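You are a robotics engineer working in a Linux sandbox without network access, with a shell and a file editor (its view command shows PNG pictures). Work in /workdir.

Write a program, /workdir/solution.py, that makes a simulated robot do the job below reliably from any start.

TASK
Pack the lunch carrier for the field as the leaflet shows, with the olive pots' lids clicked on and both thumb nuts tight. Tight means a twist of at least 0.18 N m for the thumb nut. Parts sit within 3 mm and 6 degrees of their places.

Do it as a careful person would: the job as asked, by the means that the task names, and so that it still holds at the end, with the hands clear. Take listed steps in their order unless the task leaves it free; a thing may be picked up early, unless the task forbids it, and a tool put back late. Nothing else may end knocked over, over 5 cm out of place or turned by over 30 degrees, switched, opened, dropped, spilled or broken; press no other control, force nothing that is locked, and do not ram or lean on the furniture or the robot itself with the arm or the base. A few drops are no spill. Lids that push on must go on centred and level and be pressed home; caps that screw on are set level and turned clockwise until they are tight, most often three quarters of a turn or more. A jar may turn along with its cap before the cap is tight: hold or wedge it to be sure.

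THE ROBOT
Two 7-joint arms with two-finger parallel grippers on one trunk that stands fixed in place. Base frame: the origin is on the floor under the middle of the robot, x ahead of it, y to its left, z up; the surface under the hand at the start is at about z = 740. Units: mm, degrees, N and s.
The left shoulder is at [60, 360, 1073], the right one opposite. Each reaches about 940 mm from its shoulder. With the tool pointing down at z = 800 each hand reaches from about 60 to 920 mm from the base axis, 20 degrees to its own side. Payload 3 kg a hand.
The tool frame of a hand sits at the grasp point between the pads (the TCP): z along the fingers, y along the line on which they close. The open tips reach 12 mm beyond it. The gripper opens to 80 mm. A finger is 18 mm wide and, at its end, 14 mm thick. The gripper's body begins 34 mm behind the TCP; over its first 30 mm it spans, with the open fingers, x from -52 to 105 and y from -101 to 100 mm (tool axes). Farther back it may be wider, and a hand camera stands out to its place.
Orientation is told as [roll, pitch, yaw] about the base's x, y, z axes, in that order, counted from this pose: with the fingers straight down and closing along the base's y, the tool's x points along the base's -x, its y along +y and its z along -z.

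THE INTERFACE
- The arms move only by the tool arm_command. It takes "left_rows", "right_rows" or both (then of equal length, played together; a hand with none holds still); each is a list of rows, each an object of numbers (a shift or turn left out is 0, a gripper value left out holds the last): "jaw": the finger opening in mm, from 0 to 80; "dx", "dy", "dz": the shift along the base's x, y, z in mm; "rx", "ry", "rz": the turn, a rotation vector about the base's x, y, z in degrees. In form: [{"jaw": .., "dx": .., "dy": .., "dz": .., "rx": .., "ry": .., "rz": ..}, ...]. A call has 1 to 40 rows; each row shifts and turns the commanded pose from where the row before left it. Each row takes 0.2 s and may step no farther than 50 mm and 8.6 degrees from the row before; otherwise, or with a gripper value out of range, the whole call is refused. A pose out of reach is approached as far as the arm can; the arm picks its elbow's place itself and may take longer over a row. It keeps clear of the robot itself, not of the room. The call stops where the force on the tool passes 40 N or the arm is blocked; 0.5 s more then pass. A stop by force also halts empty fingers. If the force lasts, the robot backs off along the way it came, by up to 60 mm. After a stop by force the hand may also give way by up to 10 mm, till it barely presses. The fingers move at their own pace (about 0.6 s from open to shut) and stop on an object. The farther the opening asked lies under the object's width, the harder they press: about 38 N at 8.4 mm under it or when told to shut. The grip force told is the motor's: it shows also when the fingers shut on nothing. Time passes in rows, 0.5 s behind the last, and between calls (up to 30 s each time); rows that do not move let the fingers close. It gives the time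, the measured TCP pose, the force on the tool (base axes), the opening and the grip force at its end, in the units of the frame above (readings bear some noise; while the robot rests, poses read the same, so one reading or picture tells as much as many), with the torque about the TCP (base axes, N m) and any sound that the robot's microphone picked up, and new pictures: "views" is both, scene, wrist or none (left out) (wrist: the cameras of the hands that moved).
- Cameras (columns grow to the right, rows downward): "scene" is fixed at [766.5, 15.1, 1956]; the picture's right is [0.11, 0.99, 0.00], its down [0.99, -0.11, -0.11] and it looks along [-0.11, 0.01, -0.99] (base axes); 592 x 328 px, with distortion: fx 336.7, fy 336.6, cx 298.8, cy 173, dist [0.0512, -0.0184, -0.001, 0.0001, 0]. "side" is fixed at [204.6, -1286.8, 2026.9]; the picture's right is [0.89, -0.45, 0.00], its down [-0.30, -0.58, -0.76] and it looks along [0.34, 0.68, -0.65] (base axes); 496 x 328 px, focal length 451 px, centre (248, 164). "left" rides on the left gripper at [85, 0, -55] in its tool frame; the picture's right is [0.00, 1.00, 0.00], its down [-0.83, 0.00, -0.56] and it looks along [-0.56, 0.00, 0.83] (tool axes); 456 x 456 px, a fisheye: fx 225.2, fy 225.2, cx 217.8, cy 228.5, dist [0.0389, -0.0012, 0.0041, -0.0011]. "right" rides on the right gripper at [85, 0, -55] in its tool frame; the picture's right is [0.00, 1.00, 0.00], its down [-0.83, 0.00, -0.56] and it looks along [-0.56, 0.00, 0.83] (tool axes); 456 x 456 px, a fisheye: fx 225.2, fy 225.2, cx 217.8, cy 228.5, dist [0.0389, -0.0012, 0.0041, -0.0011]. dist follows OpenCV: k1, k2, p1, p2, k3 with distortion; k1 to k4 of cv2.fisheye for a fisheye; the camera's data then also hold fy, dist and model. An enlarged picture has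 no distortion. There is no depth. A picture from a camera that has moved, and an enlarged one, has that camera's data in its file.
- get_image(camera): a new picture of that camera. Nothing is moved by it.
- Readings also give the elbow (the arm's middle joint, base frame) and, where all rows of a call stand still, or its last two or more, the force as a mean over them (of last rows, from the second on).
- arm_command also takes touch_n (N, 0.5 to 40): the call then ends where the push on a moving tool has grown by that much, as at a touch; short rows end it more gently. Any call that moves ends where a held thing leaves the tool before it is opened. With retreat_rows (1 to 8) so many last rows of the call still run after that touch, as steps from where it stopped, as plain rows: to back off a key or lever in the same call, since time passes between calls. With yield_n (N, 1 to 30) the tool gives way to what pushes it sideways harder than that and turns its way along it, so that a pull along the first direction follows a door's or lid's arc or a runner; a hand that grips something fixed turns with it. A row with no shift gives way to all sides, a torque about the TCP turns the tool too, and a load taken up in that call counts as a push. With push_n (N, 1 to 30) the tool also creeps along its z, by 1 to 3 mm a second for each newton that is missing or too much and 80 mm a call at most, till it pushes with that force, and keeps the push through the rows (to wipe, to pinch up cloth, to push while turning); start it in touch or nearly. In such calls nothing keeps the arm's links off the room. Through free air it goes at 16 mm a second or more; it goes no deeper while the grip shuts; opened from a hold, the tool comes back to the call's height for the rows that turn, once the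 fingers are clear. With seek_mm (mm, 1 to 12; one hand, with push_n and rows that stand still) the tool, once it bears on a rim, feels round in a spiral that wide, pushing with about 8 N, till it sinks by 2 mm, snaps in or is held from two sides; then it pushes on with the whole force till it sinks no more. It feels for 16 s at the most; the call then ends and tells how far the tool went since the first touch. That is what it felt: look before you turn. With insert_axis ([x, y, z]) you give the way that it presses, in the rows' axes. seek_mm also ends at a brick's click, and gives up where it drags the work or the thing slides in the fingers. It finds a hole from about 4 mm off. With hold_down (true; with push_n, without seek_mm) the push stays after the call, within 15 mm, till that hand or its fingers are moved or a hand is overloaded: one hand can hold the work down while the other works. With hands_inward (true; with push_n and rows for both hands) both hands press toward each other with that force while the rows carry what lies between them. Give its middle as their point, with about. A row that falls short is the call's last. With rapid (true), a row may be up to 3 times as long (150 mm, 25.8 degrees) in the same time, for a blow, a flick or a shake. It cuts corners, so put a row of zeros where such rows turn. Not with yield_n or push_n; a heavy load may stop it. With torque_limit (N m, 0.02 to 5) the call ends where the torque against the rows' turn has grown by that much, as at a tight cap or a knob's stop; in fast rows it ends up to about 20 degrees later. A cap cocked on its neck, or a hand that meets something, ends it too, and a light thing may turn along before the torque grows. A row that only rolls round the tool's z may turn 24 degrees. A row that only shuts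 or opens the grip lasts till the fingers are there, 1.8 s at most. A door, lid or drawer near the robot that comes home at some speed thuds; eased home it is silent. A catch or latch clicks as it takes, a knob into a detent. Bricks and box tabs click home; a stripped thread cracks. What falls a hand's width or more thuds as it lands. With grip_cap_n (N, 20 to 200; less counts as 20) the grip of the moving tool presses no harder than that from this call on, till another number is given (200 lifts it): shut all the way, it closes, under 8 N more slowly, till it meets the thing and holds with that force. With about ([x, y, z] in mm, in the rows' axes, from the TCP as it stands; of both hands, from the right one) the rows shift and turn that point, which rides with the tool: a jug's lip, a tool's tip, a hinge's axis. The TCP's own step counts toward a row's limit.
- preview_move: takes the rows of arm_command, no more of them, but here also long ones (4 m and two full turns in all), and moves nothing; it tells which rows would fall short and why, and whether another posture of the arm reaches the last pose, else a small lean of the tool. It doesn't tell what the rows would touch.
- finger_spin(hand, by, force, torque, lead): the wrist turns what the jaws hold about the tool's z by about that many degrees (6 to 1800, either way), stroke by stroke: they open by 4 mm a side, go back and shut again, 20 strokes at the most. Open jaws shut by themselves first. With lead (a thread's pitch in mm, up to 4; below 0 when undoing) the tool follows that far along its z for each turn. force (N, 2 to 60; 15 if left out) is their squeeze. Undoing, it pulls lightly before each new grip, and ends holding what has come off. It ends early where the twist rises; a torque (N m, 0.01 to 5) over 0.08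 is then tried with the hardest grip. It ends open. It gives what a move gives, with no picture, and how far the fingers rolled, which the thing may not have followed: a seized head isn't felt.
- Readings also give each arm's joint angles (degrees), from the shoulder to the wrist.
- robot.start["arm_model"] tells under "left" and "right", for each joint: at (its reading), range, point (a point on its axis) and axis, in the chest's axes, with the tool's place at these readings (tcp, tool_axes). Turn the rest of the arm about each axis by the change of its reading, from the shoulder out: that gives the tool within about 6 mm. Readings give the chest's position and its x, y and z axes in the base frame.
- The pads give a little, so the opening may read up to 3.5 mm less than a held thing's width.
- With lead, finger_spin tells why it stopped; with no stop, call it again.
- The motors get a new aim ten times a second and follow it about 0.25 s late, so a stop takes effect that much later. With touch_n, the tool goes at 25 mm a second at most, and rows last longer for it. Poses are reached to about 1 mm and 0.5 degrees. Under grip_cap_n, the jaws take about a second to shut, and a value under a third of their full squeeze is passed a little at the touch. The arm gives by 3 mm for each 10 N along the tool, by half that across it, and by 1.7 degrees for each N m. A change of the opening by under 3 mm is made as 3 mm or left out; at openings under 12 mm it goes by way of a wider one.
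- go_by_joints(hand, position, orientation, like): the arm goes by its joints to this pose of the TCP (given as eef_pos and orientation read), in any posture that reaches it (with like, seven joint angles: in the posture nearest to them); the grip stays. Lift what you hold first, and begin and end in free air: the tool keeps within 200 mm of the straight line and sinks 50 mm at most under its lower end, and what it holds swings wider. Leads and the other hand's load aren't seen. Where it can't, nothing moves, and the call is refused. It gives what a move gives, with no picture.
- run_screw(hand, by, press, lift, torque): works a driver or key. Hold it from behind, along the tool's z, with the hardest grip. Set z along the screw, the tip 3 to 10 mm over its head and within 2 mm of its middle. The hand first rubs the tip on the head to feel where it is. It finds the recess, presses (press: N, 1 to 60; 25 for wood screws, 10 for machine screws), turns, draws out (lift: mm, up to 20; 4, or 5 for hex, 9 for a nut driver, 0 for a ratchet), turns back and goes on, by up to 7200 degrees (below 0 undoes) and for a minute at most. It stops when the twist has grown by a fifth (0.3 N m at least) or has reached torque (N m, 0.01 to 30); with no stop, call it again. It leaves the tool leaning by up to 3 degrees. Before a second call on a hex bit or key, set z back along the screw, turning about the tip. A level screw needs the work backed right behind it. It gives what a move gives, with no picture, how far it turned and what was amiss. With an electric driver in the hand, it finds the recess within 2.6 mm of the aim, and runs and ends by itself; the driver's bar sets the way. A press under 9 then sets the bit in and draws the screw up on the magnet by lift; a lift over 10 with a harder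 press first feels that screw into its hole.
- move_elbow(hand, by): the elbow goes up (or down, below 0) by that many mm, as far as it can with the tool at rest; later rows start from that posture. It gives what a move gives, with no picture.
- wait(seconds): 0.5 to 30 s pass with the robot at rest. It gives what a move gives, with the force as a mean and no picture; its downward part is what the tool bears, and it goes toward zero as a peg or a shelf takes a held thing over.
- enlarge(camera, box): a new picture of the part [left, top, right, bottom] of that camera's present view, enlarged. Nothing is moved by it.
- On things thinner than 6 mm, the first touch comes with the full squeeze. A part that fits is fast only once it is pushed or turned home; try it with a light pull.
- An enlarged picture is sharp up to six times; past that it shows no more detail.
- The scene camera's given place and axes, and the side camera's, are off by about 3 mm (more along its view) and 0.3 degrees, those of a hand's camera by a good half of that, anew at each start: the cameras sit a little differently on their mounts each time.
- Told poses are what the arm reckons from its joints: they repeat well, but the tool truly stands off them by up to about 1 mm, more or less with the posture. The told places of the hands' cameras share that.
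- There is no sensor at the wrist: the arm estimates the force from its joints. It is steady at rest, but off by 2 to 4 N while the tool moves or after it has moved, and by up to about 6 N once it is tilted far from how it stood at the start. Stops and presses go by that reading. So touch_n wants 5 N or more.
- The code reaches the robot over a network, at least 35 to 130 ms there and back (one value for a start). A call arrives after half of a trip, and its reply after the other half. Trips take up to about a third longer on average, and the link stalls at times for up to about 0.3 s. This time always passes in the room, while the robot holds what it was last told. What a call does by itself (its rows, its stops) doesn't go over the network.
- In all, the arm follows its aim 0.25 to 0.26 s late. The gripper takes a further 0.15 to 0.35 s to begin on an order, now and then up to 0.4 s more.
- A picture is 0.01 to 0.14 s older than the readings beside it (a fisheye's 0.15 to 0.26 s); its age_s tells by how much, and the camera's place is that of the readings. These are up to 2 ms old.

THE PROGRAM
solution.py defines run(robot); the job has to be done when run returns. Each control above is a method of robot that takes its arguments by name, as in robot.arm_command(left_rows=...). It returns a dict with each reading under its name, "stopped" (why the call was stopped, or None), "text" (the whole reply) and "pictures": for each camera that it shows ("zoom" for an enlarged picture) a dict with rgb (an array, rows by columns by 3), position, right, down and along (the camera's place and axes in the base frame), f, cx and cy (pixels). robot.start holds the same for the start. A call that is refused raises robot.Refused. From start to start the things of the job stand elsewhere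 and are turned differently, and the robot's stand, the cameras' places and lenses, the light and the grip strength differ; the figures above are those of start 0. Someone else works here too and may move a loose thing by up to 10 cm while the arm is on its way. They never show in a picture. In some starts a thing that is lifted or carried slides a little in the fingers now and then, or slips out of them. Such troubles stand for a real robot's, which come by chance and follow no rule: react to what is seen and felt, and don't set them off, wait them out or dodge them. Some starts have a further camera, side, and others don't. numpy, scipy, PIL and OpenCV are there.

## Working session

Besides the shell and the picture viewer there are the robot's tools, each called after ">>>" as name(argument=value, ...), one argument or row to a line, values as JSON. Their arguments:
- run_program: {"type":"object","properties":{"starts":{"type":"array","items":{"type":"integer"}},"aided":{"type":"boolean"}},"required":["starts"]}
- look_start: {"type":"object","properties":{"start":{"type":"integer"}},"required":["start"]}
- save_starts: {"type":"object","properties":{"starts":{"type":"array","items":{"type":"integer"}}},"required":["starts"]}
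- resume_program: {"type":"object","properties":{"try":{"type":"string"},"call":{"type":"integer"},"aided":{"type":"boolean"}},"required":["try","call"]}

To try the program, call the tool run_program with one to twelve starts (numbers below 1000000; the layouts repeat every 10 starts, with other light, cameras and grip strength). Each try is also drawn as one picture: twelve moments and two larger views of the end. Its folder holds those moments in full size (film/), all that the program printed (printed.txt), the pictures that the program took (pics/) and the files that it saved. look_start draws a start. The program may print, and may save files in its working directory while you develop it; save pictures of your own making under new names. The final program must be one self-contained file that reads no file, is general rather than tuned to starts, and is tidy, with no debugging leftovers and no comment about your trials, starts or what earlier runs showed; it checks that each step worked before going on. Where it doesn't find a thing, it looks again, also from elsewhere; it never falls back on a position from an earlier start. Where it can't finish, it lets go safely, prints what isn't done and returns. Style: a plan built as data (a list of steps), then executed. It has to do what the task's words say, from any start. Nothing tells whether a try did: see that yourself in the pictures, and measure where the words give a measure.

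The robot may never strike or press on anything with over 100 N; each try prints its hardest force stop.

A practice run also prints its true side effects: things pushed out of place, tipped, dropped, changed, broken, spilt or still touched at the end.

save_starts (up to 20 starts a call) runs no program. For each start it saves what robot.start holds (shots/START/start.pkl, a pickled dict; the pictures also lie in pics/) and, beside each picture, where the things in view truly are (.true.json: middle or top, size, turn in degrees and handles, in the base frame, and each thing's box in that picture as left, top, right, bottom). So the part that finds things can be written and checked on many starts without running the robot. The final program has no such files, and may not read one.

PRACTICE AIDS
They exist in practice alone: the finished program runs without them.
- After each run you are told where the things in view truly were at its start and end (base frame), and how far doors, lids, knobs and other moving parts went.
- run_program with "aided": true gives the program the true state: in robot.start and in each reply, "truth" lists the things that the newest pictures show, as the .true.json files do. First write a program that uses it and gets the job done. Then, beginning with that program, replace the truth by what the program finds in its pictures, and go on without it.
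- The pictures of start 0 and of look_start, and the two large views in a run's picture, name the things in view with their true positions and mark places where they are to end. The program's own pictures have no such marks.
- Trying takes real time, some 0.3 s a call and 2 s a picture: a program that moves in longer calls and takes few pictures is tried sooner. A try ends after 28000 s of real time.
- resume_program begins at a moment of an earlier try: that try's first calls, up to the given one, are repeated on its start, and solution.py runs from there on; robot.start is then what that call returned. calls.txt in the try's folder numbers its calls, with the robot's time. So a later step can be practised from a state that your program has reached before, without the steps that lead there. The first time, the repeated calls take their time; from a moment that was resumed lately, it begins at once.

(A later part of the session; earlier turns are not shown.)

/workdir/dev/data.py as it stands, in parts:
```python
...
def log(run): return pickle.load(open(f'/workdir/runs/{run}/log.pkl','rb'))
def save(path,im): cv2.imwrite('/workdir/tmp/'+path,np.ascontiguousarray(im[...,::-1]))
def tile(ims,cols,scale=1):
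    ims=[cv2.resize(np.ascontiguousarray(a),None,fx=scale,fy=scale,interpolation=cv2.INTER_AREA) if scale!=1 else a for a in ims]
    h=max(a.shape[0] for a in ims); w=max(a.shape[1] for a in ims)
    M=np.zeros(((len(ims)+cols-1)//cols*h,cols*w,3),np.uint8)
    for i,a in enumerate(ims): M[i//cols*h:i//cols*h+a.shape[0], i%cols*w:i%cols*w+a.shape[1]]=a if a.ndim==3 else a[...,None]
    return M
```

```bash
cd /workdir && cat dev/aid.py && cat dev/see.py && cat dev/data.py && cat dev/mont.py
```

```text
SIZE = {"pepper":(20.5,38),"pot":(24,28),"pot lid":(28,10),"bread":(53,24),"cover":(66,10),"nut":(13,13),"red":(66.5,54),"blue":(66.5,54),"cream":(66.5,54)}
NAMES = {"carrier frame":"frame","red lunch tin":"red","blue lunch tin":"blue","cream lunch tin":"cream","stuffed pepper":"pepper","olive pot":"pot","olive pot lid":"pot lid","sesame bread ring":"bread","carrier lid":"cover","carrier handle":"handle","thumb nut":"nut"}
def truth(robot, show=()):
    t = robot.get_image(camera="scene")["truth"]
    t = t["things"] if isinstance(t, dict) else t
    out = []
    for o in t:
        k = NAMES.get(o["name"], o["name"])
        out.append(dict(kind=k, p=np.array([*o["centre"][:2], o["foot_top_z"][0]]), yaw=o["yaw"]))
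        if k in show: print("   true", k, o["centre"], o["yaw"], o["tilt"], o["foot_top_z"])
    return out
def points(things, skip=None):
    P = []
    for o in things:
        if o is skip: continue
        k, p = o["kind"], o["p"]
        if k == "frame":
            for sg in (1, -1): P.append(ring(p + sg*79*unit(o["yaw"]), 4.5, np.arange(10, 191, 12)))
        elif k == "handle":
            P += [ring(p + t*unit(o["yaw"]), 7, [20, 41], 6) for t in range(-42, 43, 7)]
        elif k in ("red", "blue", "cream"):
            P += [ring(p, 62, [54, 44, 30], 2.5), ring(p, 66.5, [54, 30])]
        elif k in SIZE:
            r, h = SIZE[k]; P.append(ring(p, r, [h, h*0.6]))
    return np.concatenate(P)
def plan_round(arm, things, o, target, tip, gap, pitches, offsets, wide):
    yaws = np.arange(-180, 180, 5.0); best = None
    A = points(things, o)
    for pitch in pitches:
        for off in offsets:
            R = attitude(yaws, pitch)
            rel = off*-unit(yaws) + (tip + 12*np.cos(np.radians(pitch)))*UP - 6*np.sin(np.radians(pitch))*-unit(yaws)
            b = arm.rate(target + rel, R, gap, A); j = np.argmax(b - 0.002*abs(arm.twist(target + rel, R)))
            cost = 0.04*abs(pitch) + 0.15*abs(off)
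            if best and b[j] - cost < best[0]: continue
            a = arm.rate(o["p"] + rel, R, wide, A, 8); i = np.argmax(a - 0.004*abs(arm.twist(o["p"] + rel, R) - arm.twist(target + rel[j], R[j])))
            sc = min(a[i], b[j]) - cost
            if best is None or sc > best[0]: best = (sc, o["p"] + rel[i], R[i], target + rel[j], R[j], np.array([pitch, off, yaws[i], yaws[j], a[i], b[j]]))
    print("plan", o["kind"], best[-1])
    return best[1:5]
def at(p, z): return np.array([p[0], p[1], z])
def move_round(arm, things, o, target, tip, width, pitches, offsets, pics=True, press=False):
    p0, R0, p1, R1 = plan_round(arm, things, o, target, tip, width+3, pitches, offsets, width+14)
    arm.go(at(p0, 990), R0, jaw=min(80, width+14)); arm.go(p0 + 30*UP); arm.go(p0, step=12, hold=1); arm.settle()
    arm.jaw(width-9, grip_cap_n=20); arm.show("grip"); g = arm.gap
    arm.go(at(p0, 990)); arm.go(at(p1, 990), R1, hold=3)
    if pics: arm.zoom(arm.p + arm.R @ (R1.T @ (target + 10*UP - p1)), 45)
    arm.go(p1 + 30*UP, step=25, hold=1); arm.settle(); arm.show("above")
    if pics: arm.robot.get_image(camera=arm.side)
    arm.go(p1 - 3*UP, step=2, touch_n=6); arm.show("down"); print("   left over", arm.p - p1)
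    if press: arm.go(arm.p - 4*UP, step=1); arm.show("pressed"); arm.by([0,0,3]); arm.show("eased")
    arm.jaw(g + 5); arm.show("open")
    arm.by([0,0,30], step=8); arm.show("out"); arm.go(at(p1, 990))
    o["p"] = target
def move_tin(arm, things, o, frame, z, drag=None):
    best = None; A = points(things, o)
    for e in (67, 113, -67, -113):
      for half in (0, 180):
        b1 = frame["yaw"] + half + e
        cam = 1 if wrap(-e, 180) > 0 else -1
        p1 = at(frame["p"], z + 48) + 63.5*unit(b1); R1 = attitude(b1 + 90*cam + 180)
        for h0 in (0, 180):
            b0 = o["yaw"] + h0 + e
            p0 = o["p"] + 48*UP + 63.5*unit(b0); R0 = attitude(b0 + 90*cam + 180)
            sc = min(arm.rate(p0[None], R0[None], 20, A, 12)[0], arm.rate(p1[None], R1[None], 12, points([frame]), 12)[0]) - 0.01*(p0[0] + p1[0])
            if best is None or sc > best[0]: best = (sc, p0, R0, p1, R1, (e, b0, b1))
    _, p0, R0, p1, R1, info = best; print("plan", o["kind"], info)
    arm.go(at(p0, 990), R0, jaw=20); arm.go(p0 + 30*UP); arm.go(p0, step=12, hold=1); arm.settle()
    arm.jaw(0, grip_cap_n=200); arm.show("grip")
    arm.go(at(p0, 995), step=30); arm.go(at(p1, 995), R1, step=30); arm.go(at(p1, 948), step=20, hold=3, views="wrist"); arm.settle()
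    for k in range(9):
        r = arm.go(at(p1, 905) + (0 if k == 0 else 1.2*unit(100*k)), step=3, touch_n=5); arm.show("in")
        if not r["stopped"]: break
        arm.by([0,0,2])
    arm.go(p1 + 8*UP, step=10, touch_n=8); arm.go(p1 - 5*UP, step=1, touch_n=6); arm.show("seated"); print("   left over", arm.p - p1)
    if drag is not None: arm.by(drag, step=4, hold=2); frame["p"] = frame["p"] + drag
    arm.jaw(14); arm.go(at(arm.aim[0], 990), step=30)
    o["p"] = at(frame["p"], z)
def park(arm): arm.go([520, 420*arm.sign, 1050], attitude(0), jaw=80)
def one(T, k): return [o for o in T if o["kind"] == k][0]
def every(T, k): return [o for o in T if o["kind"] == k]
def plan_at(arm, things, P, gap, pitches=(0,), offsets=(0,), skip=None):
    yaws = np.arange(-180, 180, 5.0); best = None; A = points(things, skip)
    for pitch in pitches:
        for off in offsets:
            R = attitude(yaws, pitch); p = P + off*-unit(yaws) - 12*R[..., 2]
            b = arm.rate(p, R, gap, A) - 0.002*abs(arm.twist(p, R)) - 0.04*abs(pitch) - 0.15*abs(off); j = b.argmax()
            if best is None or b[j] > best[0]: best = (b[j], p[j], R[j], np.array([pitch, off, yaws[j], b[j]]))
    print("plan at", best[-1]); return best[1:3]
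LOG = []
def keep(tag, pic, **k):
    LOG.append(dict(tag=tag, pic=pic, **k))
def dump():
    import pickle; pickle.dump(LOG, open("log.pkl", "wb"))
def over(arm, P, z, yaws=None, pitches=(0,)):
    best = None
    for pitch in pitches:
        yy = np.arange(-180, 180, 10.0) if yaws is None else np.array(yaws, float)
        R = attitude(yy, pitch); p = at(P, z) - R @ [85, 0, -55]
        ok = (arm.slack(p, R) > 10) & (abs(arm.twist(p, R)) < 150)
        c = np.where(ok, abs(arm.twist(p, R) - arm.twist(*arm.aim)) + 2*abs(pitch), 1e9); j = c.argmin()
        if best is None or c[j] < best[0]: best = (c[j], p[j], R[j])
    if best[0] > 1e8: print("no view", P, yaws, pitches); return False
    arm.go(best[1], best[2], hold=3); return True
import numpy as np, cv2
from scipy.spatial.transform import Rotation as Rot
np.set_printoptions(precision=2, suppress=True, linewidth=200)
UP = np.array([0, 0, 1.0])
def unit(deg):
    a = np.radians(deg)
    return np.stack([np.cos(a), np.sin(a), 0*a], -1)
def bearing(v): return np.degrees(np.arctan2(v[..., 1], v[..., 0]))
def wrap(a, period=360): return (a + period/2) % period - period/2
def turn(v): return Rot.from_rotvec(v, degrees=True).as_matrix()
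def at(p, z): return np.array([p[0], p[1], z], float)
class Picture:
    def __init__(self, data, mount=np.zeros(6)):
        self.data = data
        axes = Rot.from_matrix(np.array([data[k] for k in ("right", "down", "along")]).T).as_matrix()
        self.eye = data["position"] + axes @ mount[:3]
        self.axes = axes @ turn(mount[3:])
        self.rgb = data["rgb"]
    def project(self, points):
        q = (points - self.eye) @ self.axes
        d = self.data
        if d.get("model") == "fisheye":
            r = np.hypot(q[..., 0], q[..., 1]) + 1e-9
            t = np.arctan2(r, q[..., 2])
            scale = t * np.polyval([*d["dist"][::-1], 1], t * t) / r
        else:
            scale = 1 / np.maximum(q[..., 2], 1)
        return q[..., :2] * scale[..., None] * [d["f"], d.get("fy", d["f"])] + [d["cx"], d["cy"]]
    def sample(self, points):
        uv = self.project(points).astype(np.float32)
        return cv2.remap(self.rgb, uv[..., 0], uv[..., 1], cv2.INTER_LINEAR)
CELL = 2.0
def tones(rgb):
    r, g, b = np.moveaxis(np.log(rgb.astype(np.float32) + 6), -1, 0)
    return np.stack([(r + g + b) / 3, r - g, g - b])
def above(x, low, high): return np.clip((x - low) / (high - low), 0, 1)
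def colour_maps(tone):
    light, rg, gb = tone
    cool = above(-rg - gb, 0.1, 0.25) * above(-gb, 0.02, 0.1)
    rough = cv2.blur(abs(light - cv2.blur(light, (3, 3))), (3, 3))
    return {"red": above(rg, 0.3, 0.55), "blue": above(-rg, 0.2, 0.35) * above(-gb, 0.3, 0.45),
            "green": above(-rg, 0.22, 0.32) * above(gb, -0.2, -0.1), "yellow": above(gb - rg, 0.08, 0.22),
            "cool": cool, "pale": cool * above(light, -0.6, -0.3), "dark": above(-light, 0.15, 0.45),
            "crust": above(rough, 0.012, 0.03) * above(cv2.blur(rg + gb, (3, 3)), -0.05, 0.08)}
MARKS = {
    "frame": (4, [("pale", 0, 60, 0.5), ("pale", 0, 10, 0.5), ("pale", 68, 76, -1)]),
    "red": (45, [("red", 0, 62, 1), ("red", 72, 80, -1)]),
    "blue": (45, [("blue", 0, 62, 1), ("blue", 72, 80, -1)]),
    "cream": (50, [("pale", 54, 64, 0.6), ("pale", 0, 20, 0.4), ("pale", 72, 80, -1)]),
    "cover": (12, [("pale", 25, 62, 0.6), ("dark", 0, 9, 0.4), ("pale", 70, 78, -1)]),
    "pepper": (32, [("yellow", 15, 20, 1), ("yellow", 0, 9, -0.7), ("yellow", 25, 29, -0.7)]),
    "pot": (26, [("cool", 0, 22, 0.6), ("dark", 0, 20, 0.4), ("cool", 28, 34, -1)]),
    "pot lid": (8, [("green", 0, 26, 1), ("green", 31, 35, -0.7)]),
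    "bread": (18, [("crust", 32, 49, 1), ("crust", 0, 20, -0.7), ("crust", 58, 64, -0.7)]),
    "nut": (11, [("yellow", 4, 12, 1), ("yellow", 17, 23, -1.5), ("dark", 4, 12, -0.3)]),
    "handle": (5, [])}
def mean_over(image, mask): return cv2.filter2D(image, -1, mask.astype(np.float32) / mask.sum())
def spot(picture, wood, kind, foot, around, reach):
    height, marks = MARKS[kind]
    steps = np.arange(-reach - 100, reach + 101, CELL)
    cells = np.stack(np.broadcast_arrays(around[0] + steps[:, None], around[1] + steps, foot + height), -1)
    maps = colour_maps(tones(picture.sample(cells)) - wood[:, None, None])
    x, y = np.meshgrid(*[np.arange(-100, 101, CELL)] * 2, indexing="ij")
    yaws = np.arange(0, 180, 5.0)
    if kind == "handle":
        scores = []
        for c, s, _ in unit(yaws):
            along, across = abs(x * c + y * s), abs(y * c - x * s)
            scores.append(mean_over(maps["cool"], (along > 45) & (along < 90) & (across < 11))
                          - 1.3 * mean_over(maps["cool"], (along < 100) & (across < 24) & ((along > 94) | (across > 16))))
        score = np.max(scores, 0)
    else:
        r = np.hypot(x, y)
        score = sum(w * mean_over(maps[colour], (r >= inner) & (r <= outer)) for colour, inner, outer, w in marks)
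    peaks = (score == cv2.dilate(score, np.ones((13, 13)))) & (score > 0.2) & (np.linalg.norm(cells[..., :2] - around[:2], axis=-1) < reach)
    found = []
    for i, j in np.argwhere(peaks):
        p, yaw = at(cells[i, j], foot), 0.0
        if kind == "handle":
            yaw = yaws[np.argmax([s[i, j] for s in scores])]
        elif kind in ("frame", "red", "blue", "cream"):
            ears = p + height * UP + unit(yaws)[:, None] * np.r_[-88:-73, 74:89][:, None]
            yaw = yaws[cv2.blur(colour_maps(tones(picture.sample(ears)) - wood[:, None, None])["pale"].mean(1)[np.r_[-1, :36, 0]], (1, 3))[1:-1].argmax()]
        found.append((score[i, j], p, yaw))
    return sorted(found, key=lambda f: -f[0])
def wood_tone(picture):
    steps = np.arange(-90, 91, 3.0)
    cells = np.stack(np.broadcast_arrays(picture.eye[0] + 60 + 1.5*steps[:, None], picture.eye[1] + 1.5*steps, 740.0), -1)
    return np.median(tones(picture.sample(cells)), axis=(1, 2))
NAMES = {"carrier frame":"frame","red lunch tin":"red","blue lunch tin":"blue","cream lunch tin":"cream","stuffed pepper":"pepper","olive pot":"pot","olive pot lid":"pot lid","sesame bread ring":"bread","carrier lid":"cover","carrier handle":"handle","thumb nut":"nut"}
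import pickle, numpy as np, cv2
def log(run): return pickle.load(open(f'/workdir/runs/{run}/log.pkl','rb'))
def save(path,im): cv2.imwrite('/workdir/tmp/'+path,np.ascontiguousarray(im[...,::-1]))
def tile(ims,cols,scale=1):
    ims=[cv2.resize(np.ascontiguousarray(a),None,fx=scale,fy=scale,interpolation=cv2.INTER_AREA) if scale!=1 else a for a in ims]
    h=max(a.shape[0] for a in ims); w=max(a.shape[1] for a in ims)
    M=np.zeros(((len(ims)+cols-1)//cols*h,cols*w,3),np.uint8)
    for i,a in enumerate(ims): M[i//cols*h:i//cols*h+a.shape[0], i%cols*w:i%cols*w+a.shape[1]]=a if a.ndim==3 else a[...,None]
    return M
import sys, cv2, numpy as np, glob
def mont(files, out, cols=3, scale=1.0, rot=False):
    ims=[]
    for f in files:
        a=cv2.imread(f)
        if rot: a=cv2.rotate(a,cv2.ROTATE_180)
        if scale!=1: a=cv2.resize(a,None,fx=scale,fy=scale,interpolation=cv2.INTER_CUBIC if scale>1 else cv2.INTER_AREA)
        cv2.putText(a,f.split('/')[-1][:-4],(3,14),0,0.45,(0,255,255),1)
        ims.append(a)
    h=max(a.shape[0] for a in ims); w=max(a.shape[1] for a in ims)
    n=len(ims); rows=(n+cols-1)//cols
    M=np.zeros((rows*h,cols*w,3),np.uint8)
    for i,a in enumerate(ims): M[i//cols*h:i//cols*h+a.shape[0], i%cols*w:i%cols*w+a.shape[1]]=a
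    cv2.imwrite(out,M)
if __name__=="__main__":
    out,cols,scale,rot=sys.argv[1],int(sys.argv[2]),float(sys.argv[3]),int(sys.argv[4])
    mont(sys.argv[5:],out,cols,scale,rot)
```

```bash
cd /workdir && sed -n '/^def run/,$p' solution.py && cat dev/t.py dev/fake.py dev/cal0.py && ls runs runs/018_start0 runs/018_start0/pics | head -150
```

```text
def run(robot):
    L, R = Arm(robot,"left"), Arm(robot,"right")
    park(L); park(R)
    r = robot.get_image(camera="scene"); t = r["truth"]; keep("truth", None, things=t["things"] if isinstance(t, dict) else t)
    T = truth(robot)
    for arm in (L, R):
        for y in (370, 120):
            r = arm.go([740, y*arm.sign, 1080], attitude(0), hold=3, views="wrist"); t = r["truth"]
            keep("survey", r["pictures"][arm.side], side=arm.side, things=t["things"] if isinstance(t, dict) else t)
        F = one(T, "frame")
        kinds = ("frame","red","handle","pepper","cream") if arm is L else ("bread","blue","cover","nut","pot lid","pot")
        for k in kinds:
            if not every(T, k): continue
            o = one(T, k); half = {"frame":105,"red":105,"blue":105,"cream":105,"handle":105,"bread":70,"cover":80}.get(k, 42)
            if over(arm, o["p"], 1020, pitches=(0,15,30)):
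                keep("look", arm.zoom(o["p"] + 20*UP, half), side=arm.side, kind=k, p=o["p"], yaw=o["yaw"])
            if k == "frame":
                for sg in (1,-1):
                    S = at(o["p"], 930) + sg*79*unit(o["yaw"])
                    if over(arm, S, 1020, pitches=(0,15,30)): keep("stud", arm.zoom(S, 15), side=arm.side, p=S)
        k = "pepper" if arm is L else "pot lid"
        o = max(every(T, k), key=lambda o: np.linalg.norm(o["p"] - F["p"]))
        arm.go(at(o["p"], 1000))
        for z, yaw, pitch in ((1050,40,0),(1050,-140,0),(1050,-140,30),(900,-140,30),(880,-140,0),(880,-50,0),(880,40,0),(900,40,30)):
            if over(arm, o["p"], z, [yaw*arm.sign], [pitch]): keep("cal", arm.zoom(o["p"] + 20*UP, 36), side=arm.side, kind=k, p=o["p"], view=(z,yaw,pitch))
        arm.go(at(arm.aim[0], 1000)); park(arm)
    dump()
import sys,time; sys.path.insert(0,'/workdir/dev')
from see import *; from data import *
from collections import defaultdict
good=defaultdict(list); bad=defaultdict(list); t0=time.time()
for n in range(10):
    L=log(f'018_start{n}')
    for e in L:
        if e['tag']!='survey': continue
        P=Picture(e['pic']); wood=wood_tone(P); C=at(P.eye,740)+[80,0,0]
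        T=[(NAMES.get(o['name']),at(o['centre'],740),o['yaw']) for o in e['things']]
        for k in MARKS:
            F=spot(P,wood,k,740,C,280); used=set()
            for kk,p,yaw in T:
                if kk!=k or abs(p[1]-C[1])>135: continue
                m=[f for f in F if np.linalg.norm(f[1]-p)<15]
                good[k].append((m[0][0],np.linalg.norm(m[0][1]-p),abs(wrap(m[0][2]-yaw,180))) if m else (0,99,0))
            for f in F:
                if not any(kk==k and np.linalg.norm(f[1]-p)<25 for kk,p,_ in T):
                    near=min(T,key=lambda t:np.linalg.norm(f[1]-t[1])); bad[k].append((round(float(f[0]),2),n,near[0],int(np.linalg.norm(f[1]-near[1]))))
print(time.time()-t0)
for k in MARKS:
    g=np.array(good[k]); print(f'{k:8s} n={len(g)} score {np.sort(g[:,0])[:3]} med {np.median(g[:,0]):.2f} err {g[:,1].max():.1f} yaw {g[:,2].max():.0f} bad', sorted(bad[k])[::-1][:4])
import sys, json, pickle, numpy as np, importlib.util
from scipy.spatial.transform import Rotation as Rot
class Fake:
    class Refused(Exception): pass
    def __init__(s, n):
        s.start = pickle.load(open(f'/workdir/shots/{n}/start.pkl','rb')); s.r = dict(s.start)
        s.t = json.load(open(f'/workdir/shots/{n}/pics/000_scene.true.json'))['things']
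    def arm_command(s, **k):
        r = dict(s.r)
        for side in ('left','right'):
            for w in k.get(side+'_rows', []):
                d=np.array([w.get(a,0) for a in ('dx','dy','dz')]); v=np.array([w.get(a,0) for a in ('rx','ry','rz')])
                assert np.linalg.norm(d)<=50 and np.linalg.norm(v)<=8.6
                r[side+'_eef_pos'] = np.array(r[side+'_eef_pos'])+d
                r[side+'_orientation'] = (Rot.from_rotvec(v,degrees=True)*Rot.from_euler('xyz',r[side+'_orientation'],degrees=True)).as_euler('xyz',degrees=True)
        s.r = r; return r
    def get_image(s, **k): return dict(s.r, truth=s.t)
    def enlarge(s, **k): return dict(s.r, pictures={'zoom':None})
if __name__=="__main__":
    sys.path.insert(0,'/workdir'); import solution; solution.run(Fake(sys.argv[1]))
from util import *
from scipy.optimize import least_squares
from scipy.ndimage import map_coordinates, gaussian_filter, gaussian_filter1d
def corrected(c,x):
    A=np.array([c['right'],c['down'],c['along']])
    U,_,Vt=np.linalg.svd(A); A=U@Vt
    B=Rot.from_rotvec(x[3:6]).as_matrix().T@A
    d=dict(c); d['position']=c['position']+x[:3]@A; d['right'],d['down'],d['along']=B
    return d
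def rays(c,uv):
    d=np.c_[(uv[:,0]-c['cx'])/c['f'],(uv[:,1]-c['cy'])/c['f'],np.ones(len(uv))]
    return d@np.array([c['right'],c['down'],c['along']])
def onplane(c,uv,z):
    d=rays(c,uv); return c['position']+d*((z-c['position'][2])/d[:,2])[:,None]
def ring_edges(c,C,r,reach,feat,sign=1,n=180,angles=None):
    a=np.linspace(0,2*np.pi,n,endpoint=False) if angles is None else angles
    N=np.c_[np.cos(a),np.sin(a),0*a]; t=np.linspace(-reach,reach,81)
    P=np.array(C)+N[:,None]*(r+t)[None,:,None]
    uv=project(c,P.reshape(-1,3)).reshape(len(a),81,2)
    v=map_coordinates(feat,[uv[...,1],uv[...,0]],order=1,cval=np.nan)
    g=gaussian_filter1d(v,2,axis=1,order=1)*sign if sign else abs(gaussian_filter1d(v,2,axis=1,order=1))
    ok=~np.isnan(g).any(1); g=np.nan_to_num(g)
    i=g.argmax(1).clip(1,79); k=np.arange(len(a))
    sub=(g[k,i-1]-g[k,i+1])/(2*(g[k,i-1]-2*g[k,i]+g[k,i+1])-1e-12)
    tt=t[i]+sub.clip(-1,1)*(t[1]-t[0])
    return project(c,np.array(C)+N*(r+tt)[:,None])[ok], g[k,i][ok], a[ok]
def chroma(rgb):
    f=gaussian_filter(rgb.astype(float),(0.7,0.7,0))+5
    return (f[...,0]-f[...,2])
if __name__=="__main__":
    run=sys.argv[1]
    fs=sorted(glob.glob(run+'/pics/*zoom.png')); log=json.load(open(run+'/log.json'))
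    for side in ('left','right'):
        V=[(load(f),l) for f,l in zip(fs,log) if l['side']==side]
        E=[]
        for c,l in V:
            uv,g,a=ring_edges(c,[810,20,743],64,6,chroma(c['rgb']))
            keep=(abs(np.cos(a))>0.3)&(g>0.4*np.median(g))
            E.append(uv[keep])
        def res(x,split=False):
            r=[np.linalg.norm(onplane(corrected(c,x),uv,x[8])[:,:2]-x[6:8],axis=1)-x[9] for (c,l),uv in zip(V,E)]
            return r if split else np.concatenate(r)
        s=least_squares(res,[0,0,0,0,0,0,810,20,743,64],loss='cauchy',f_scale=0.3,x_scale=[1,1,1,.003,.003,.003,1,1,1,1])
        x=s.x; print(side,x[:3].round(2),np.degrees(x[3:6]).round(3),x[6:].round(2),np.median(abs(s.fun)))
        for (c,l),uv in zip(V,E):
            P=onplane(corrected(c,x),uv,x[8])[:,:2]
            q=least_squares(lambda q:np.linalg.norm(P-q[:2],axis=1)-q[2],x[[6,7,9]],loss='cauchy',f_scale=0.2)
            print('  ',l['p'],l['o'],(q.x-x[[6,7,9]]).round(2),len(uv),np.median(abs(q.fun)).round(2))
runs:
002_start0
003_start0
004_start0
005_start0
006_start0
007_start0
008_start0
009_start0
009_start10
009_start20
010_start10
011_start10
012_start10
013_start10
014_start10
015_start10
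016_start10
017_start10
018_start0
018_start1
018_start2
018_start3
018_start4
018_start5
018_start6
018_start7
018_start8
018_start9

runs/018_start0:
calls.txt
film
film.png
log.pkl
pics
printed.txt
solution.py

runs/018_start0/pics:
000_left.json
000_left.png
000_right.json
000_right.png
000_scene.json
000_scene.png
000_side.json
000_side.png
003_scene.json
003_scene.png
004_scene.json
004_scene.png
005_left.json
005_left.png
006_left.json
006_left.png
009_zoom.json
009_zoom.png
012_zoom.json
012_zoom.png
014_zoom.json
014_zoom.png
016_zoom.json
016_zoom.png
019_zoom.json
019_zoom.png
021_zoom.json
021_zoom.png
023_zoom.json
023_zoom.png
028_zoom.json
028_zoom.png
031_zoom.json
031_zoom.png
033_zoom.json
033_zoom.png
035_zoom.json
035_zoom.png
038_zoom.json
038_zoom.png
040_zoom.json
040_zoom.png
043_zoom.json
043_zoom.png
045_zoom.json
045_zoom.png
049_right.json
049_right.png
050_right.json
050_right.png
053_zoom.json
053_zoom.png
056_zoom.json
056_zoom.png
058_zoom.json
058_zoom.png
060_zoom.json
060_zoom.png
063_zoom.json
063_zoom.png
065_zoom.json
065_zoom.png
069_zoom.json
069_zoom.png
072_zoom.json
072_zoom.png
074_zoom.json
074_zoom.png
076_zoom.json
076_zoom.png
079_zoom.json
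079_zoom.png
081_zoom.json
081_zoom.png
084_zoom.json
084_zoom.png
086_zoom.json
086_zoom.png
```

View /workdir/start0/pics/000_scene.png

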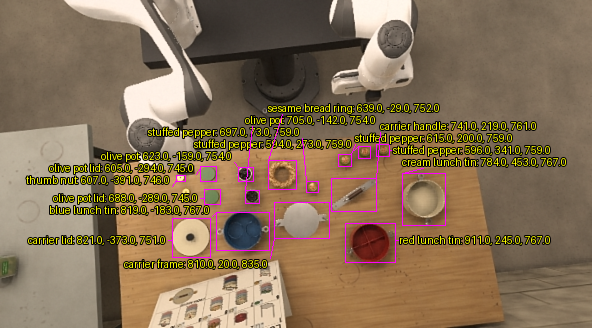

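```bash
cd /workdir && cat > tmp/v.py <<'E'
import sys; sys.path.insert(0,'/workdir/dev')
from data import *
L=log('018_start3')
print([ (e['tag'],e.get('kind'),e['pic']['rgb'].shape if e['pic'] else None) for e in L])
print({k:(v if k!='rgb' else v.shape) for k,v in L[3]['pic'].items()})
print({k:(v if k!='rgb' else v.shape) for k,v in L[1]['pic'].items()})
ims=[cv2.resize(e['pic']['rgb'],(360,360),interpolation=cv2.INTER_AREA) for e in L if e['tag'] in('look','stud')]
save('a.png',tile(ims,4))
ims=[cv2.resize(e['pic']['rgb'],(360,360),interpolation=cv2.INTER_AREA) for e in L if e['tag'] in('cal',)]
save('b.png',tile(ims,4))
for o in L[0]['things']: print(o)
E
python3 tmp/v.py
```

```text
[('truth', None, None), ('survey', None, (456, 456, 3)), ('survey', None, (456, 456, 3)), ('look', 'frame', (456, 456, 3)), ('stud', None, (456, 456, 3)), ('stud', None, (456, 456, 3)), ('look', 'red', (456, 456, 3)), ('look', 'handle', (456, 456, 3)), ('look', 'pepper', (456, 456, 3)), ('look', 'cream', (456, 456, 3)), ('cal', 'pepper', (456, 456, 3)), ('cal', 'pepper', (456, 456, 3)), ('cal', 'pepper', (456, 456, 3)), ('cal', 'pepper', (456, 456, 3)), ('cal', 'pepper', (456, 456, 3)), ('cal', 'pepper', (456, 456, 3)), ('cal', 'pepper', (456, 456, 3)), ('cal', 'pepper', (456, 456, 3)), ('survey', None, (456, 456, 3)), ('survey', None, (456, 456, 3)), ('look', 'bread', (456, 456, 3)), ('look', 'blue', (456, 456, 3)), ('look', 'cover', (456, 456, 3)), ('look', 'nut', (456, 456, 3)), ('look', 'pot lid', (456, 456, 3)), ('look', 'pot', (456, 456, 3)), ('cal', 'pot lid', (456, 456, 3)), ('cal', 'pot lid', (456, 456, 3)), ('cal', 'pot lid', (456, 456, 3)), ('cal', 'pot lid', (456, 456, 3)), ('cal', 'pot lid', (456, 456, 3)), ('cal', 'pot lid', (456, 456, 3)), ('cal', 'pot lid', (456, 456,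 3)), ('cal', 'pot lid', (456, 456, 3))]
{'position': array([ 810.3,   20.6, 1020.6]), 'right': array([ 6.453e-01, -7.639e-01, -7.000e-04]), 'down': array([-0.6301, -0.5328,  0.5649]), 'along': array([-0.4319, -0.3642, -0.8252]), 'f': 326.9, 'cx': 229.9, 'cy': 524.3, 'age_s': 0.204, 'rgb': (456, 456, 3)}
{'position': array([ 655.4,  369.8, 1136.4]), 'right': array([-6.e-04,  1.e+00,  8.e-04]), 'down': array([ 0.8271, -0.    ,  0.5621]), 'along': array([ 0.5621,  0.0009, -0.8271]), 'f': 225.2, 'cx': 217.8, 'cy': 228.5, 'fy': 225.2, 'dist': array([ 0.0389, -0.0012,  0.0041, -0.0011]), 'model': 'fisheye', 'age_s': 0.187, 'rgb': (456, 456, 3)}
{'name': 'carrier frame', 'centre': [810.0, 20.0, 835.0], 'size': [182.0, 128.0, 190.0], 'yaw': -90.0, 'tilt': 0, 'foot_top_z': [740.0, 930.0]}
{'name': 'red lunch tin', 'centre': [816.0, 222.0, 767.0], 'size': [181.0, 133.0, 54.0], 'yaw': -88.0, 'tilt': 0, 'foot_top_z': [740.0, 794.0]}
{'name': 'stuffed pepper', 'centre': [666.0, 391.0, 759.0], 'size': [41.0, 41.0, 38.0], 'yaw': -69.0, 'tilt': 0, 'foot_top_z': [740.0, 778.0]}
{'name': 'stuffed pepper', 'centre': [604.0, 282.0, 759.0], 'size': [41.0, 41.0, 38.0], 'yaw': -31.0, 'tilt': 0, 'foot_top_z': [740.0, 778.0]}
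{'name': 'stuffed pepper', 'centre': [696.0, 285.0, 759.0], 'size': [41.0, 41.0, 38.0], 'yaw': -55.0, 'tilt': 0, 'foot_top_z': [740.0, 778.0]}
{'name': 'stuffed pepper', 'centre': [610.0, 135.0, 759.0], 'size': [41.0, 41.0, 38.0], 'yaw': -61.0, 'tilt': 0, 'foot_top_z': [740.0, 778.0]}
{'name': 'blue lunch tin', 'centre': [819.0, -182.0, 767.0], 'size': [181.0, 133.0, 54.0], 'yaw': -88.0, 'tilt': 0, 'foot_top_z': [740.0, 794.0]}
{'name': 'olive pot', 'centre': [620.0, -208.0, 754.0], 'size': [48.0, 48.0, 28.0], 'yaw': -96.0, 'tilt': 0, 'foot_top_z': [740.0, 768.0]}
{'name': 'olive pot', 'centre': [697.0, -189.0, 754.0], 'size': [48.0, 48.0, 28.0], 'yaw': -96.0, 'tilt': 0, 'foot_top_z': [740.0, 768.0]}
{'name': 'cream lunch tin', 'centre': [815.0, 455.0, 767.0], 'size': [181.0, 133.0, 54.0], 'yaw': 8.0, 'tilt': 0, 'foot_top_z': [740.0, 794.0]}
{'name': 'sesame bread ring', 'centre': [658.0, -61.0, 752.0], 'size': [106.0, 106.0, 24.0], 'yaw': -60.0, 'tilt': 0, 'foot_top_z': [740.0, 764.0]}
{'name': 'carrier lid', 'centre': [838.0, -392.0, 751.0], 'size': [132.0, 132.0, 22.0], 'yaw': -87.0, 'tilt': 0, 'foot_top_z': [740.0, 762.0]}
{'name': 'carrier handle', 'centre': [683.0, 135.0, 761.0], 'size': [182.0, 24.0, 42.0], 'yaw': -95.0, 'tilt': 0, 'foot_top_z': [740.0, 781.0]}
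{'name': 'olive pot lid', 'centre': [603.0, -310.0, 745.0], 'size': [56.0, 56.0, 10.0], 'yaw': -98.0, 'tilt': 0, 'foot_top_z': [740.0, 750.0]}
{'name': 'olive pot lid', 'centre': [684.0, -292.0, 745.0], 'size': [56.0, 56.0, 10.0], 'yaw': -83.0, 'tilt': 0, 'foot_top_z': [740.0, 750.0]}
{'name': 'thumb nut', 'centre': [637.0, -426.0, 746.0], 'size': [27.0, 27.0, 13.0], 'yaw': -122.0, 'tilt': 0, 'foot_top_z': [740.0, 753.0]}
```

View /workdir/tmp/a.png

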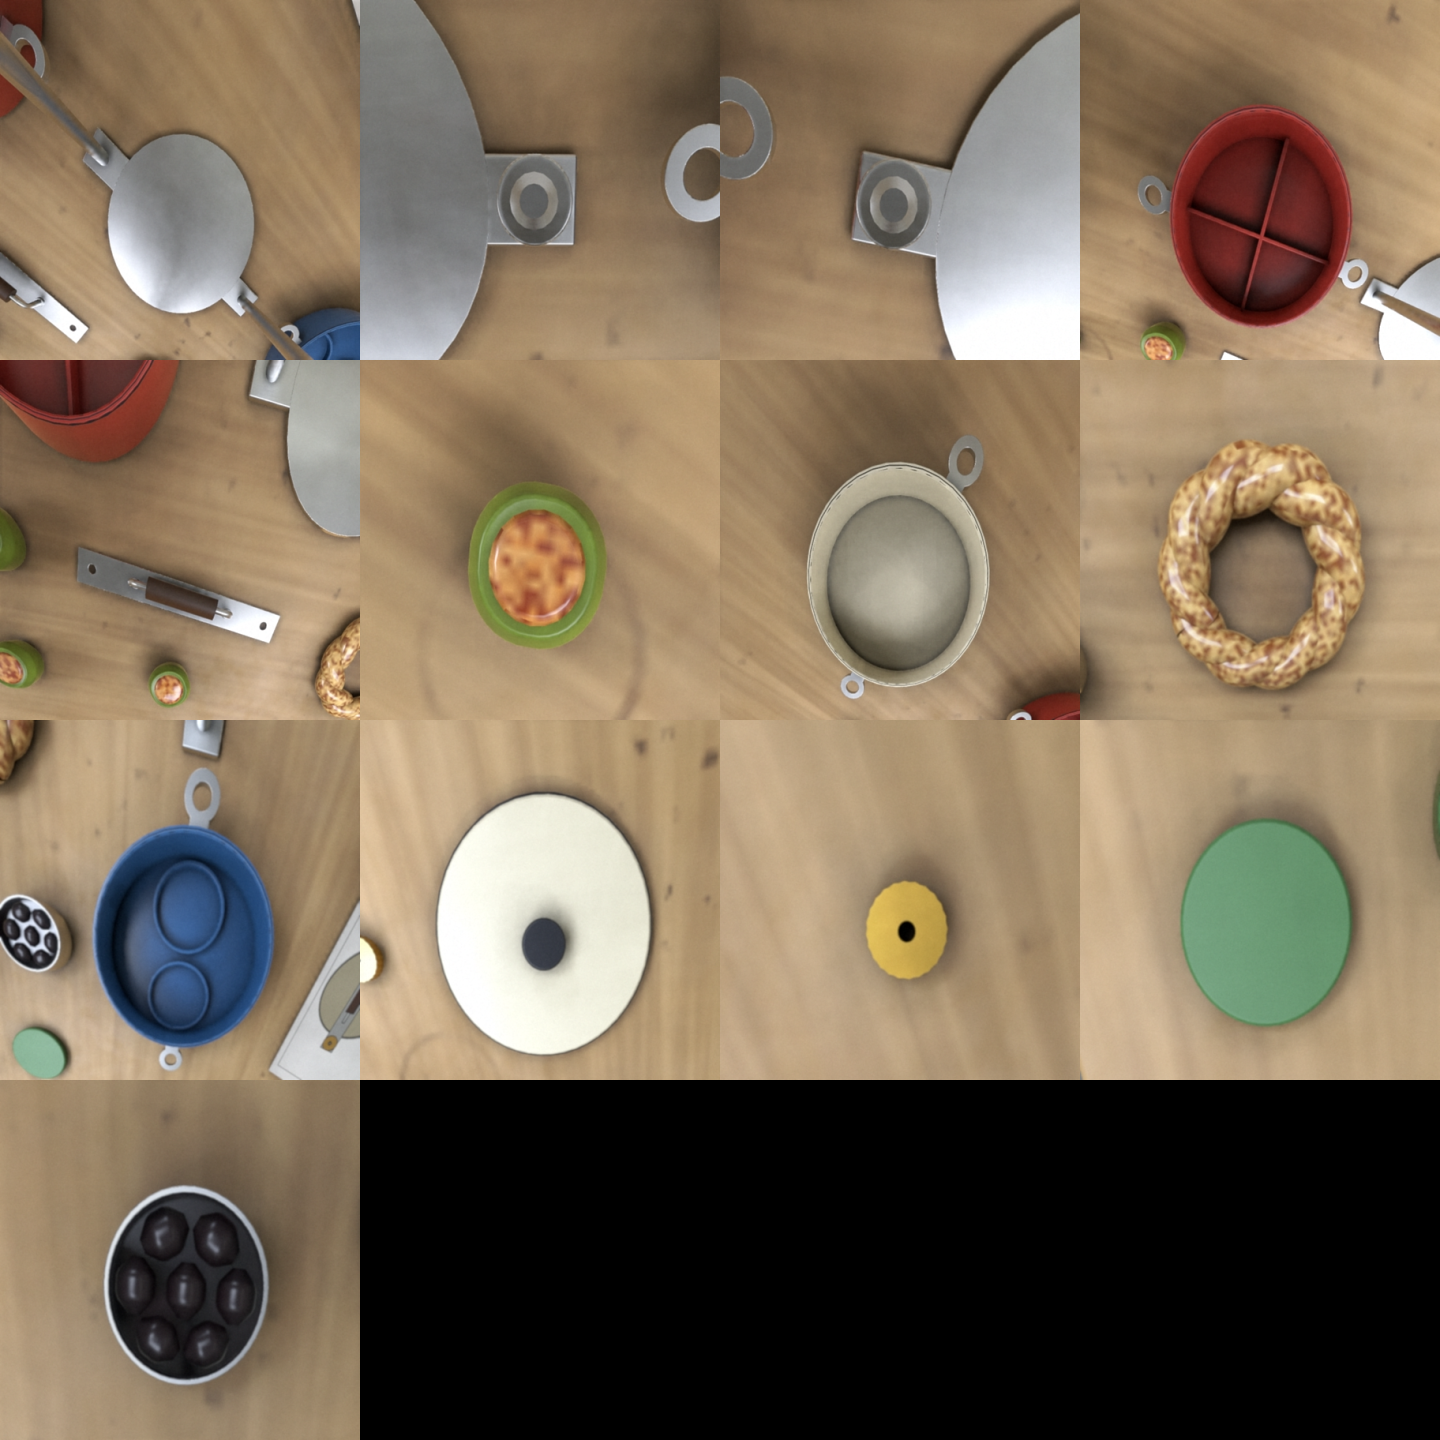

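View /workdir/tmp/b.png

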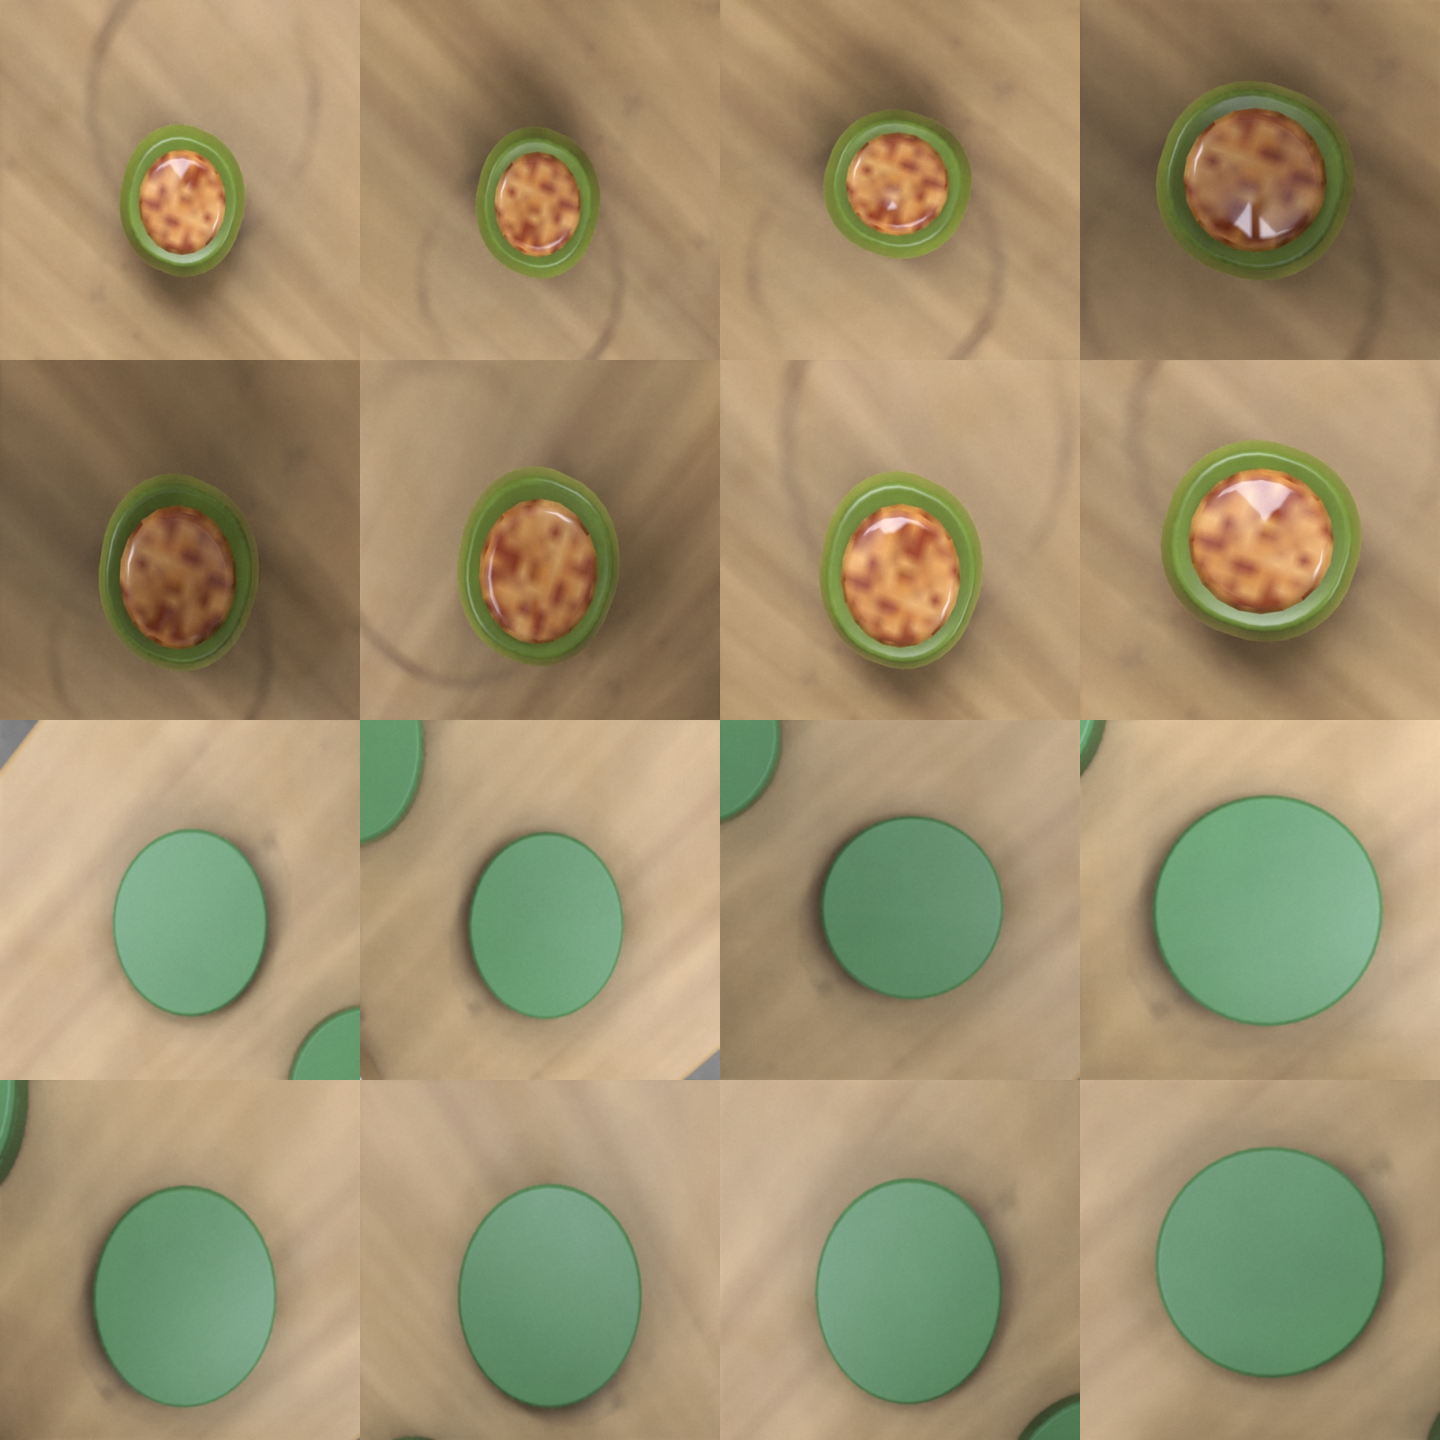

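```bash
cd /workdir && for r in 011 012 013 014 015; do echo $r; ls runs/${r}_start10/pics | grep png | tr '\n' ' '; echo; done; cat runs/014_start10/printed.txt | head -50; cat runs/015_start10/printed.txt | head -60
```

```text
011
000_left.png 000_right.png 000_scene.png 000_side.png 003_scene.png 016_left.png 030_scene.png 042_zoom.png 048_left.png 063_zoom.png 066_left.png 080_zoom.png 086_left.png 103_zoom.png 105_left.png 112_zoom.png 115_scene.png 126_right.png 140_scene.png 
012
146_scene.png 156_zoom.png 158_right.png 172_zoom.png 177_right.png 184_zoom.png 186_scene.png 194_zoom.png 200_right.png 217_zoom.png 223_right.png 231_zoom.png 234_scene.png 
013
237_scene.png 238_scene.png 261_scene.png 271_left.png 283_scene.png 285_zoom.png 294_zoom.png 295_scene.png 
014
286_scene.png 287_scene.png 296_zoom.png 302_right.png 307_zoom.png 317_zoom.png 322_right.png 329_zoom.png 331_scene.png 340_left.png 345_left.png 346_zoom.png 367_left.png 372_zoom.png 375_scene.png 
015
333_scene.png 334_scene.png 340_left.png 345_zoom.png 348_zoom.png 354_zoom.png 356_scene.png 366_zoom.png 369_zoom.png 371_zoom.png 
   true frame [785.0, 7.0, 835.0] -89.0 0 [740.0, 930.0]
   true cream [786.0, 8.0, 872.0] -89.0 0 [845.0, 899.0]
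   true nut [607.0, -391.0, 746.0] -78.0 0 [740.0, 753.0]
   true nut [662.0, -375.0, 746.0] -95.0 0 [740.0, 753.0]
plan bread [-5.   0.  60.  65.   8.   4.1]
grip       [638.6 -29.3 759. ] [0.2, -4.8, 60.1] F [-0.6  0.1 -0.5] T [-0.1, -0.13, 0.0] gap 24.9 0.1 t 435.0 
!! slack -1.8130484321287668
off aim [-2.4 -0.9 -1.1]
off aim [-0.3 -0.1  2.8]
down       [785.5   7.4 870.8] [0.1, -4.9, 64.8] F [-0.6  0.2  2.8] T [-0.02, -0.05, -0.05] gap 24.9 0.0 t 448.3 
   left over [-0.3 -0.1 -0.2]
!! slack -1.8130484321287668
plan cover [-5.  0. 35. 65.  8.  5.]
grip       [ 820.8 -373.3  764. ] [0.1, -5.0, 34.9] F [-0.9 -0.7 -0.5] T [-0.03, -0.17, 0.17] gap 25.5 17.9 t 468.4 
!! slack -1.8130484321287668
above      [785.5   7.8 949.2] [0.1, -5.3, 64.8] F [-0.9  0.5 -1.9] T [0.08, -0.05, 0.05] gap 25.5 18.0 t 478.5 
off aim [-0.5  0.8  2.6]
down       [785.3   8.3 918.6] [0.1, -5.4, 64.8] F [-1.1 -0.2  2.6] T [-0.01, 0.0, 0.2] gap 25.5 18.6 t 482.7 
   left over [-0.5  0.8 -0.4]
open       [785.5   8.  916.7] [0.1, -5.1, 64.8] F [-1.   0.2  1.3] T [-0.08, -0.11, 0.23] gap 30.3 0.1 t 483.9 
out        [786.    7.8 947.5] [0.1, -5.1, 64.8] F [-1.4 -0.8 -1. ] T [0.15, -0.03, 0.3] gap 30.3 0.0 t 485.4 
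!! slack -1.8130484321287668
   true frame [785.0, 7.0, 835.0] -89.0 0 [740.0, 930.0]
   true cream [786.0, 7.0, 872.0] -89.0 0 [845.0, 899.0]
   true bread [786.0, 6.0, 864.0] -77.0 0 [852.0, 876.0]
   true cover [786.0, 8.0, 906.0] -69.0 0 [895.0, 917.0]
grip       [739.9 218.8 777.8] [0.1, 0.2, -63.9] F [-0.8  1.   1.2] T [-0.05, -0.15, 0.09] gap 14.1 36.1 t 507.6 
!! slack -11.361742769622651
off aim [-4.9 16.1 -0.8]
!! slack -6.895893349051107
off aim [-5.3 17.1 -0.1]
!! slack -4.965739592711657
STOP stopped in row 6 (left hand): the force on the tool changed by as much as was asked; the commanded pose now li
off aim [-3.9  7.3  0. ]
in         [781.1  14.3 967.1] [0.1, 0.1, -87.1] F [1.  0.8 1.2] T [-0.18, -0.01, -0.01] gap 14.1 35.5 t 518.1 
!! slack -6.331585846789608
off aim [-3.8  7.2 -0.7]
!! slack -4.267471614824217
STOP stopped in row 4 (left hand): the force on the tool changed by as much as was asked; the commanded pose now li
off aim [-3.7  7.   0.9]
in         [781.2  14.3 967.2] [0.1, 0.1, -87.1] F [0.1 1.8 1.8] T [-0.2, 0.01, -0.03] gap 14.1 35.7 t 520.4 
!! slack -6.026449840279838
off aim [-3.5  7.1  0.5]
!! slack -4.13893617476424
STOP stopped in row 4 (left hand): the force on the tool changed by as much as was asked; the commanded pose now li
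off aim [-3.6  7.1 -0.1]
in         [781.2  14.3 967.1] [0.1, 0.1, -87.1] F [-1.3  0.4  0.1] T [-0.17, -0.17, -0.04] gap 14.1 36.2 t 522.8 
!! slack -6.086666214189563
off aim [-3.6  7.  -0.8]
!! slack -5.952189859532496
   true frame [785.0, 7.0, 835.0] -89.0 0 [740.0, 930.0]
   true cream [786.0, 7.0, 872.0] -89.0 0 [845.0, 899.0]
   true bread [786.0, 6.0, 864.0] -77.0 0 [852.0, 876.0]
   true cover [786.0, 8.0, 906.0] -69.0 0 [895.0, 917.0]
[[-0.   1.   0.2]
 [ 1.   0.   0. ]
 [ 0.   0.2 -1. ]]
grip       [740.1 218.6 778.2] [12.2, 0.1, -63.9] F [-0.1  1.4 -1. ] T [-0.2, -0.16, 0.06] gap 14.1 35.9 t 506.1 
in         [783.9   7.5 958.9] [12.1, -0.2, -88.8] F [-1.   2.2  0.9] T [-0.27, -0.13, 0.07] gap 14.1 35.6 t 517.9 
STOP stopped in row 8 (left hand): the force on the tool changed by as much as was asked; the commanded pose now li
seated     [784.1   7.2 955.5] [12.1, 0.0, -88.8] F [-0.2  2.3  3.6] T [-0.19, -0.02, 0.1] gap 14.1 35.8 t 520.3 
   left over [-0.1  0.2 -0.4]
off aim [-1.2 -1.8  1.4]
   true frame [785.0, 7.0, 835.0] -89.0 0 [740.0, 930.0]
   true cover [786.0, 8.0, 906.0] -69.0 0 [895.0, 917.0]
   true handle [785.0, 8.0, 938.0] -89.0 0 [918.0, 959.0]
   true nut [607.0, -391.0, 746.0] -78.0 0 [740.0, 753.0]
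   true nut [662.0, -375.0, 746.0] -95.0 0 [740.0, 753.0]
off aim [-0.9 -2.4  1.7]
off aim [-1.  -2.   1.4]
off aim [-1.1 -2.   1.8]
grip       [ 606.8 -391.5  756.8] [-0.2, -0.1, 90.1] F [-1.3 -0.1 -0.3] T [0.09, 0.02, -0.08] gap 25.8 23.3 t 550.0 
STOP stopped in row 13 (right hand): the force on the tool changed by as much as was asked; the commanded pose now 
touch      [786.6 -71.9 943.2] [-0.1, 0.0, 90.1] F [-0.1  0.7 -1.2] T [0.04, 0.13, 0.25] gap 24.6 20.9 t 561.6 
   left over [ 0.2  0.1 -1.8]
```

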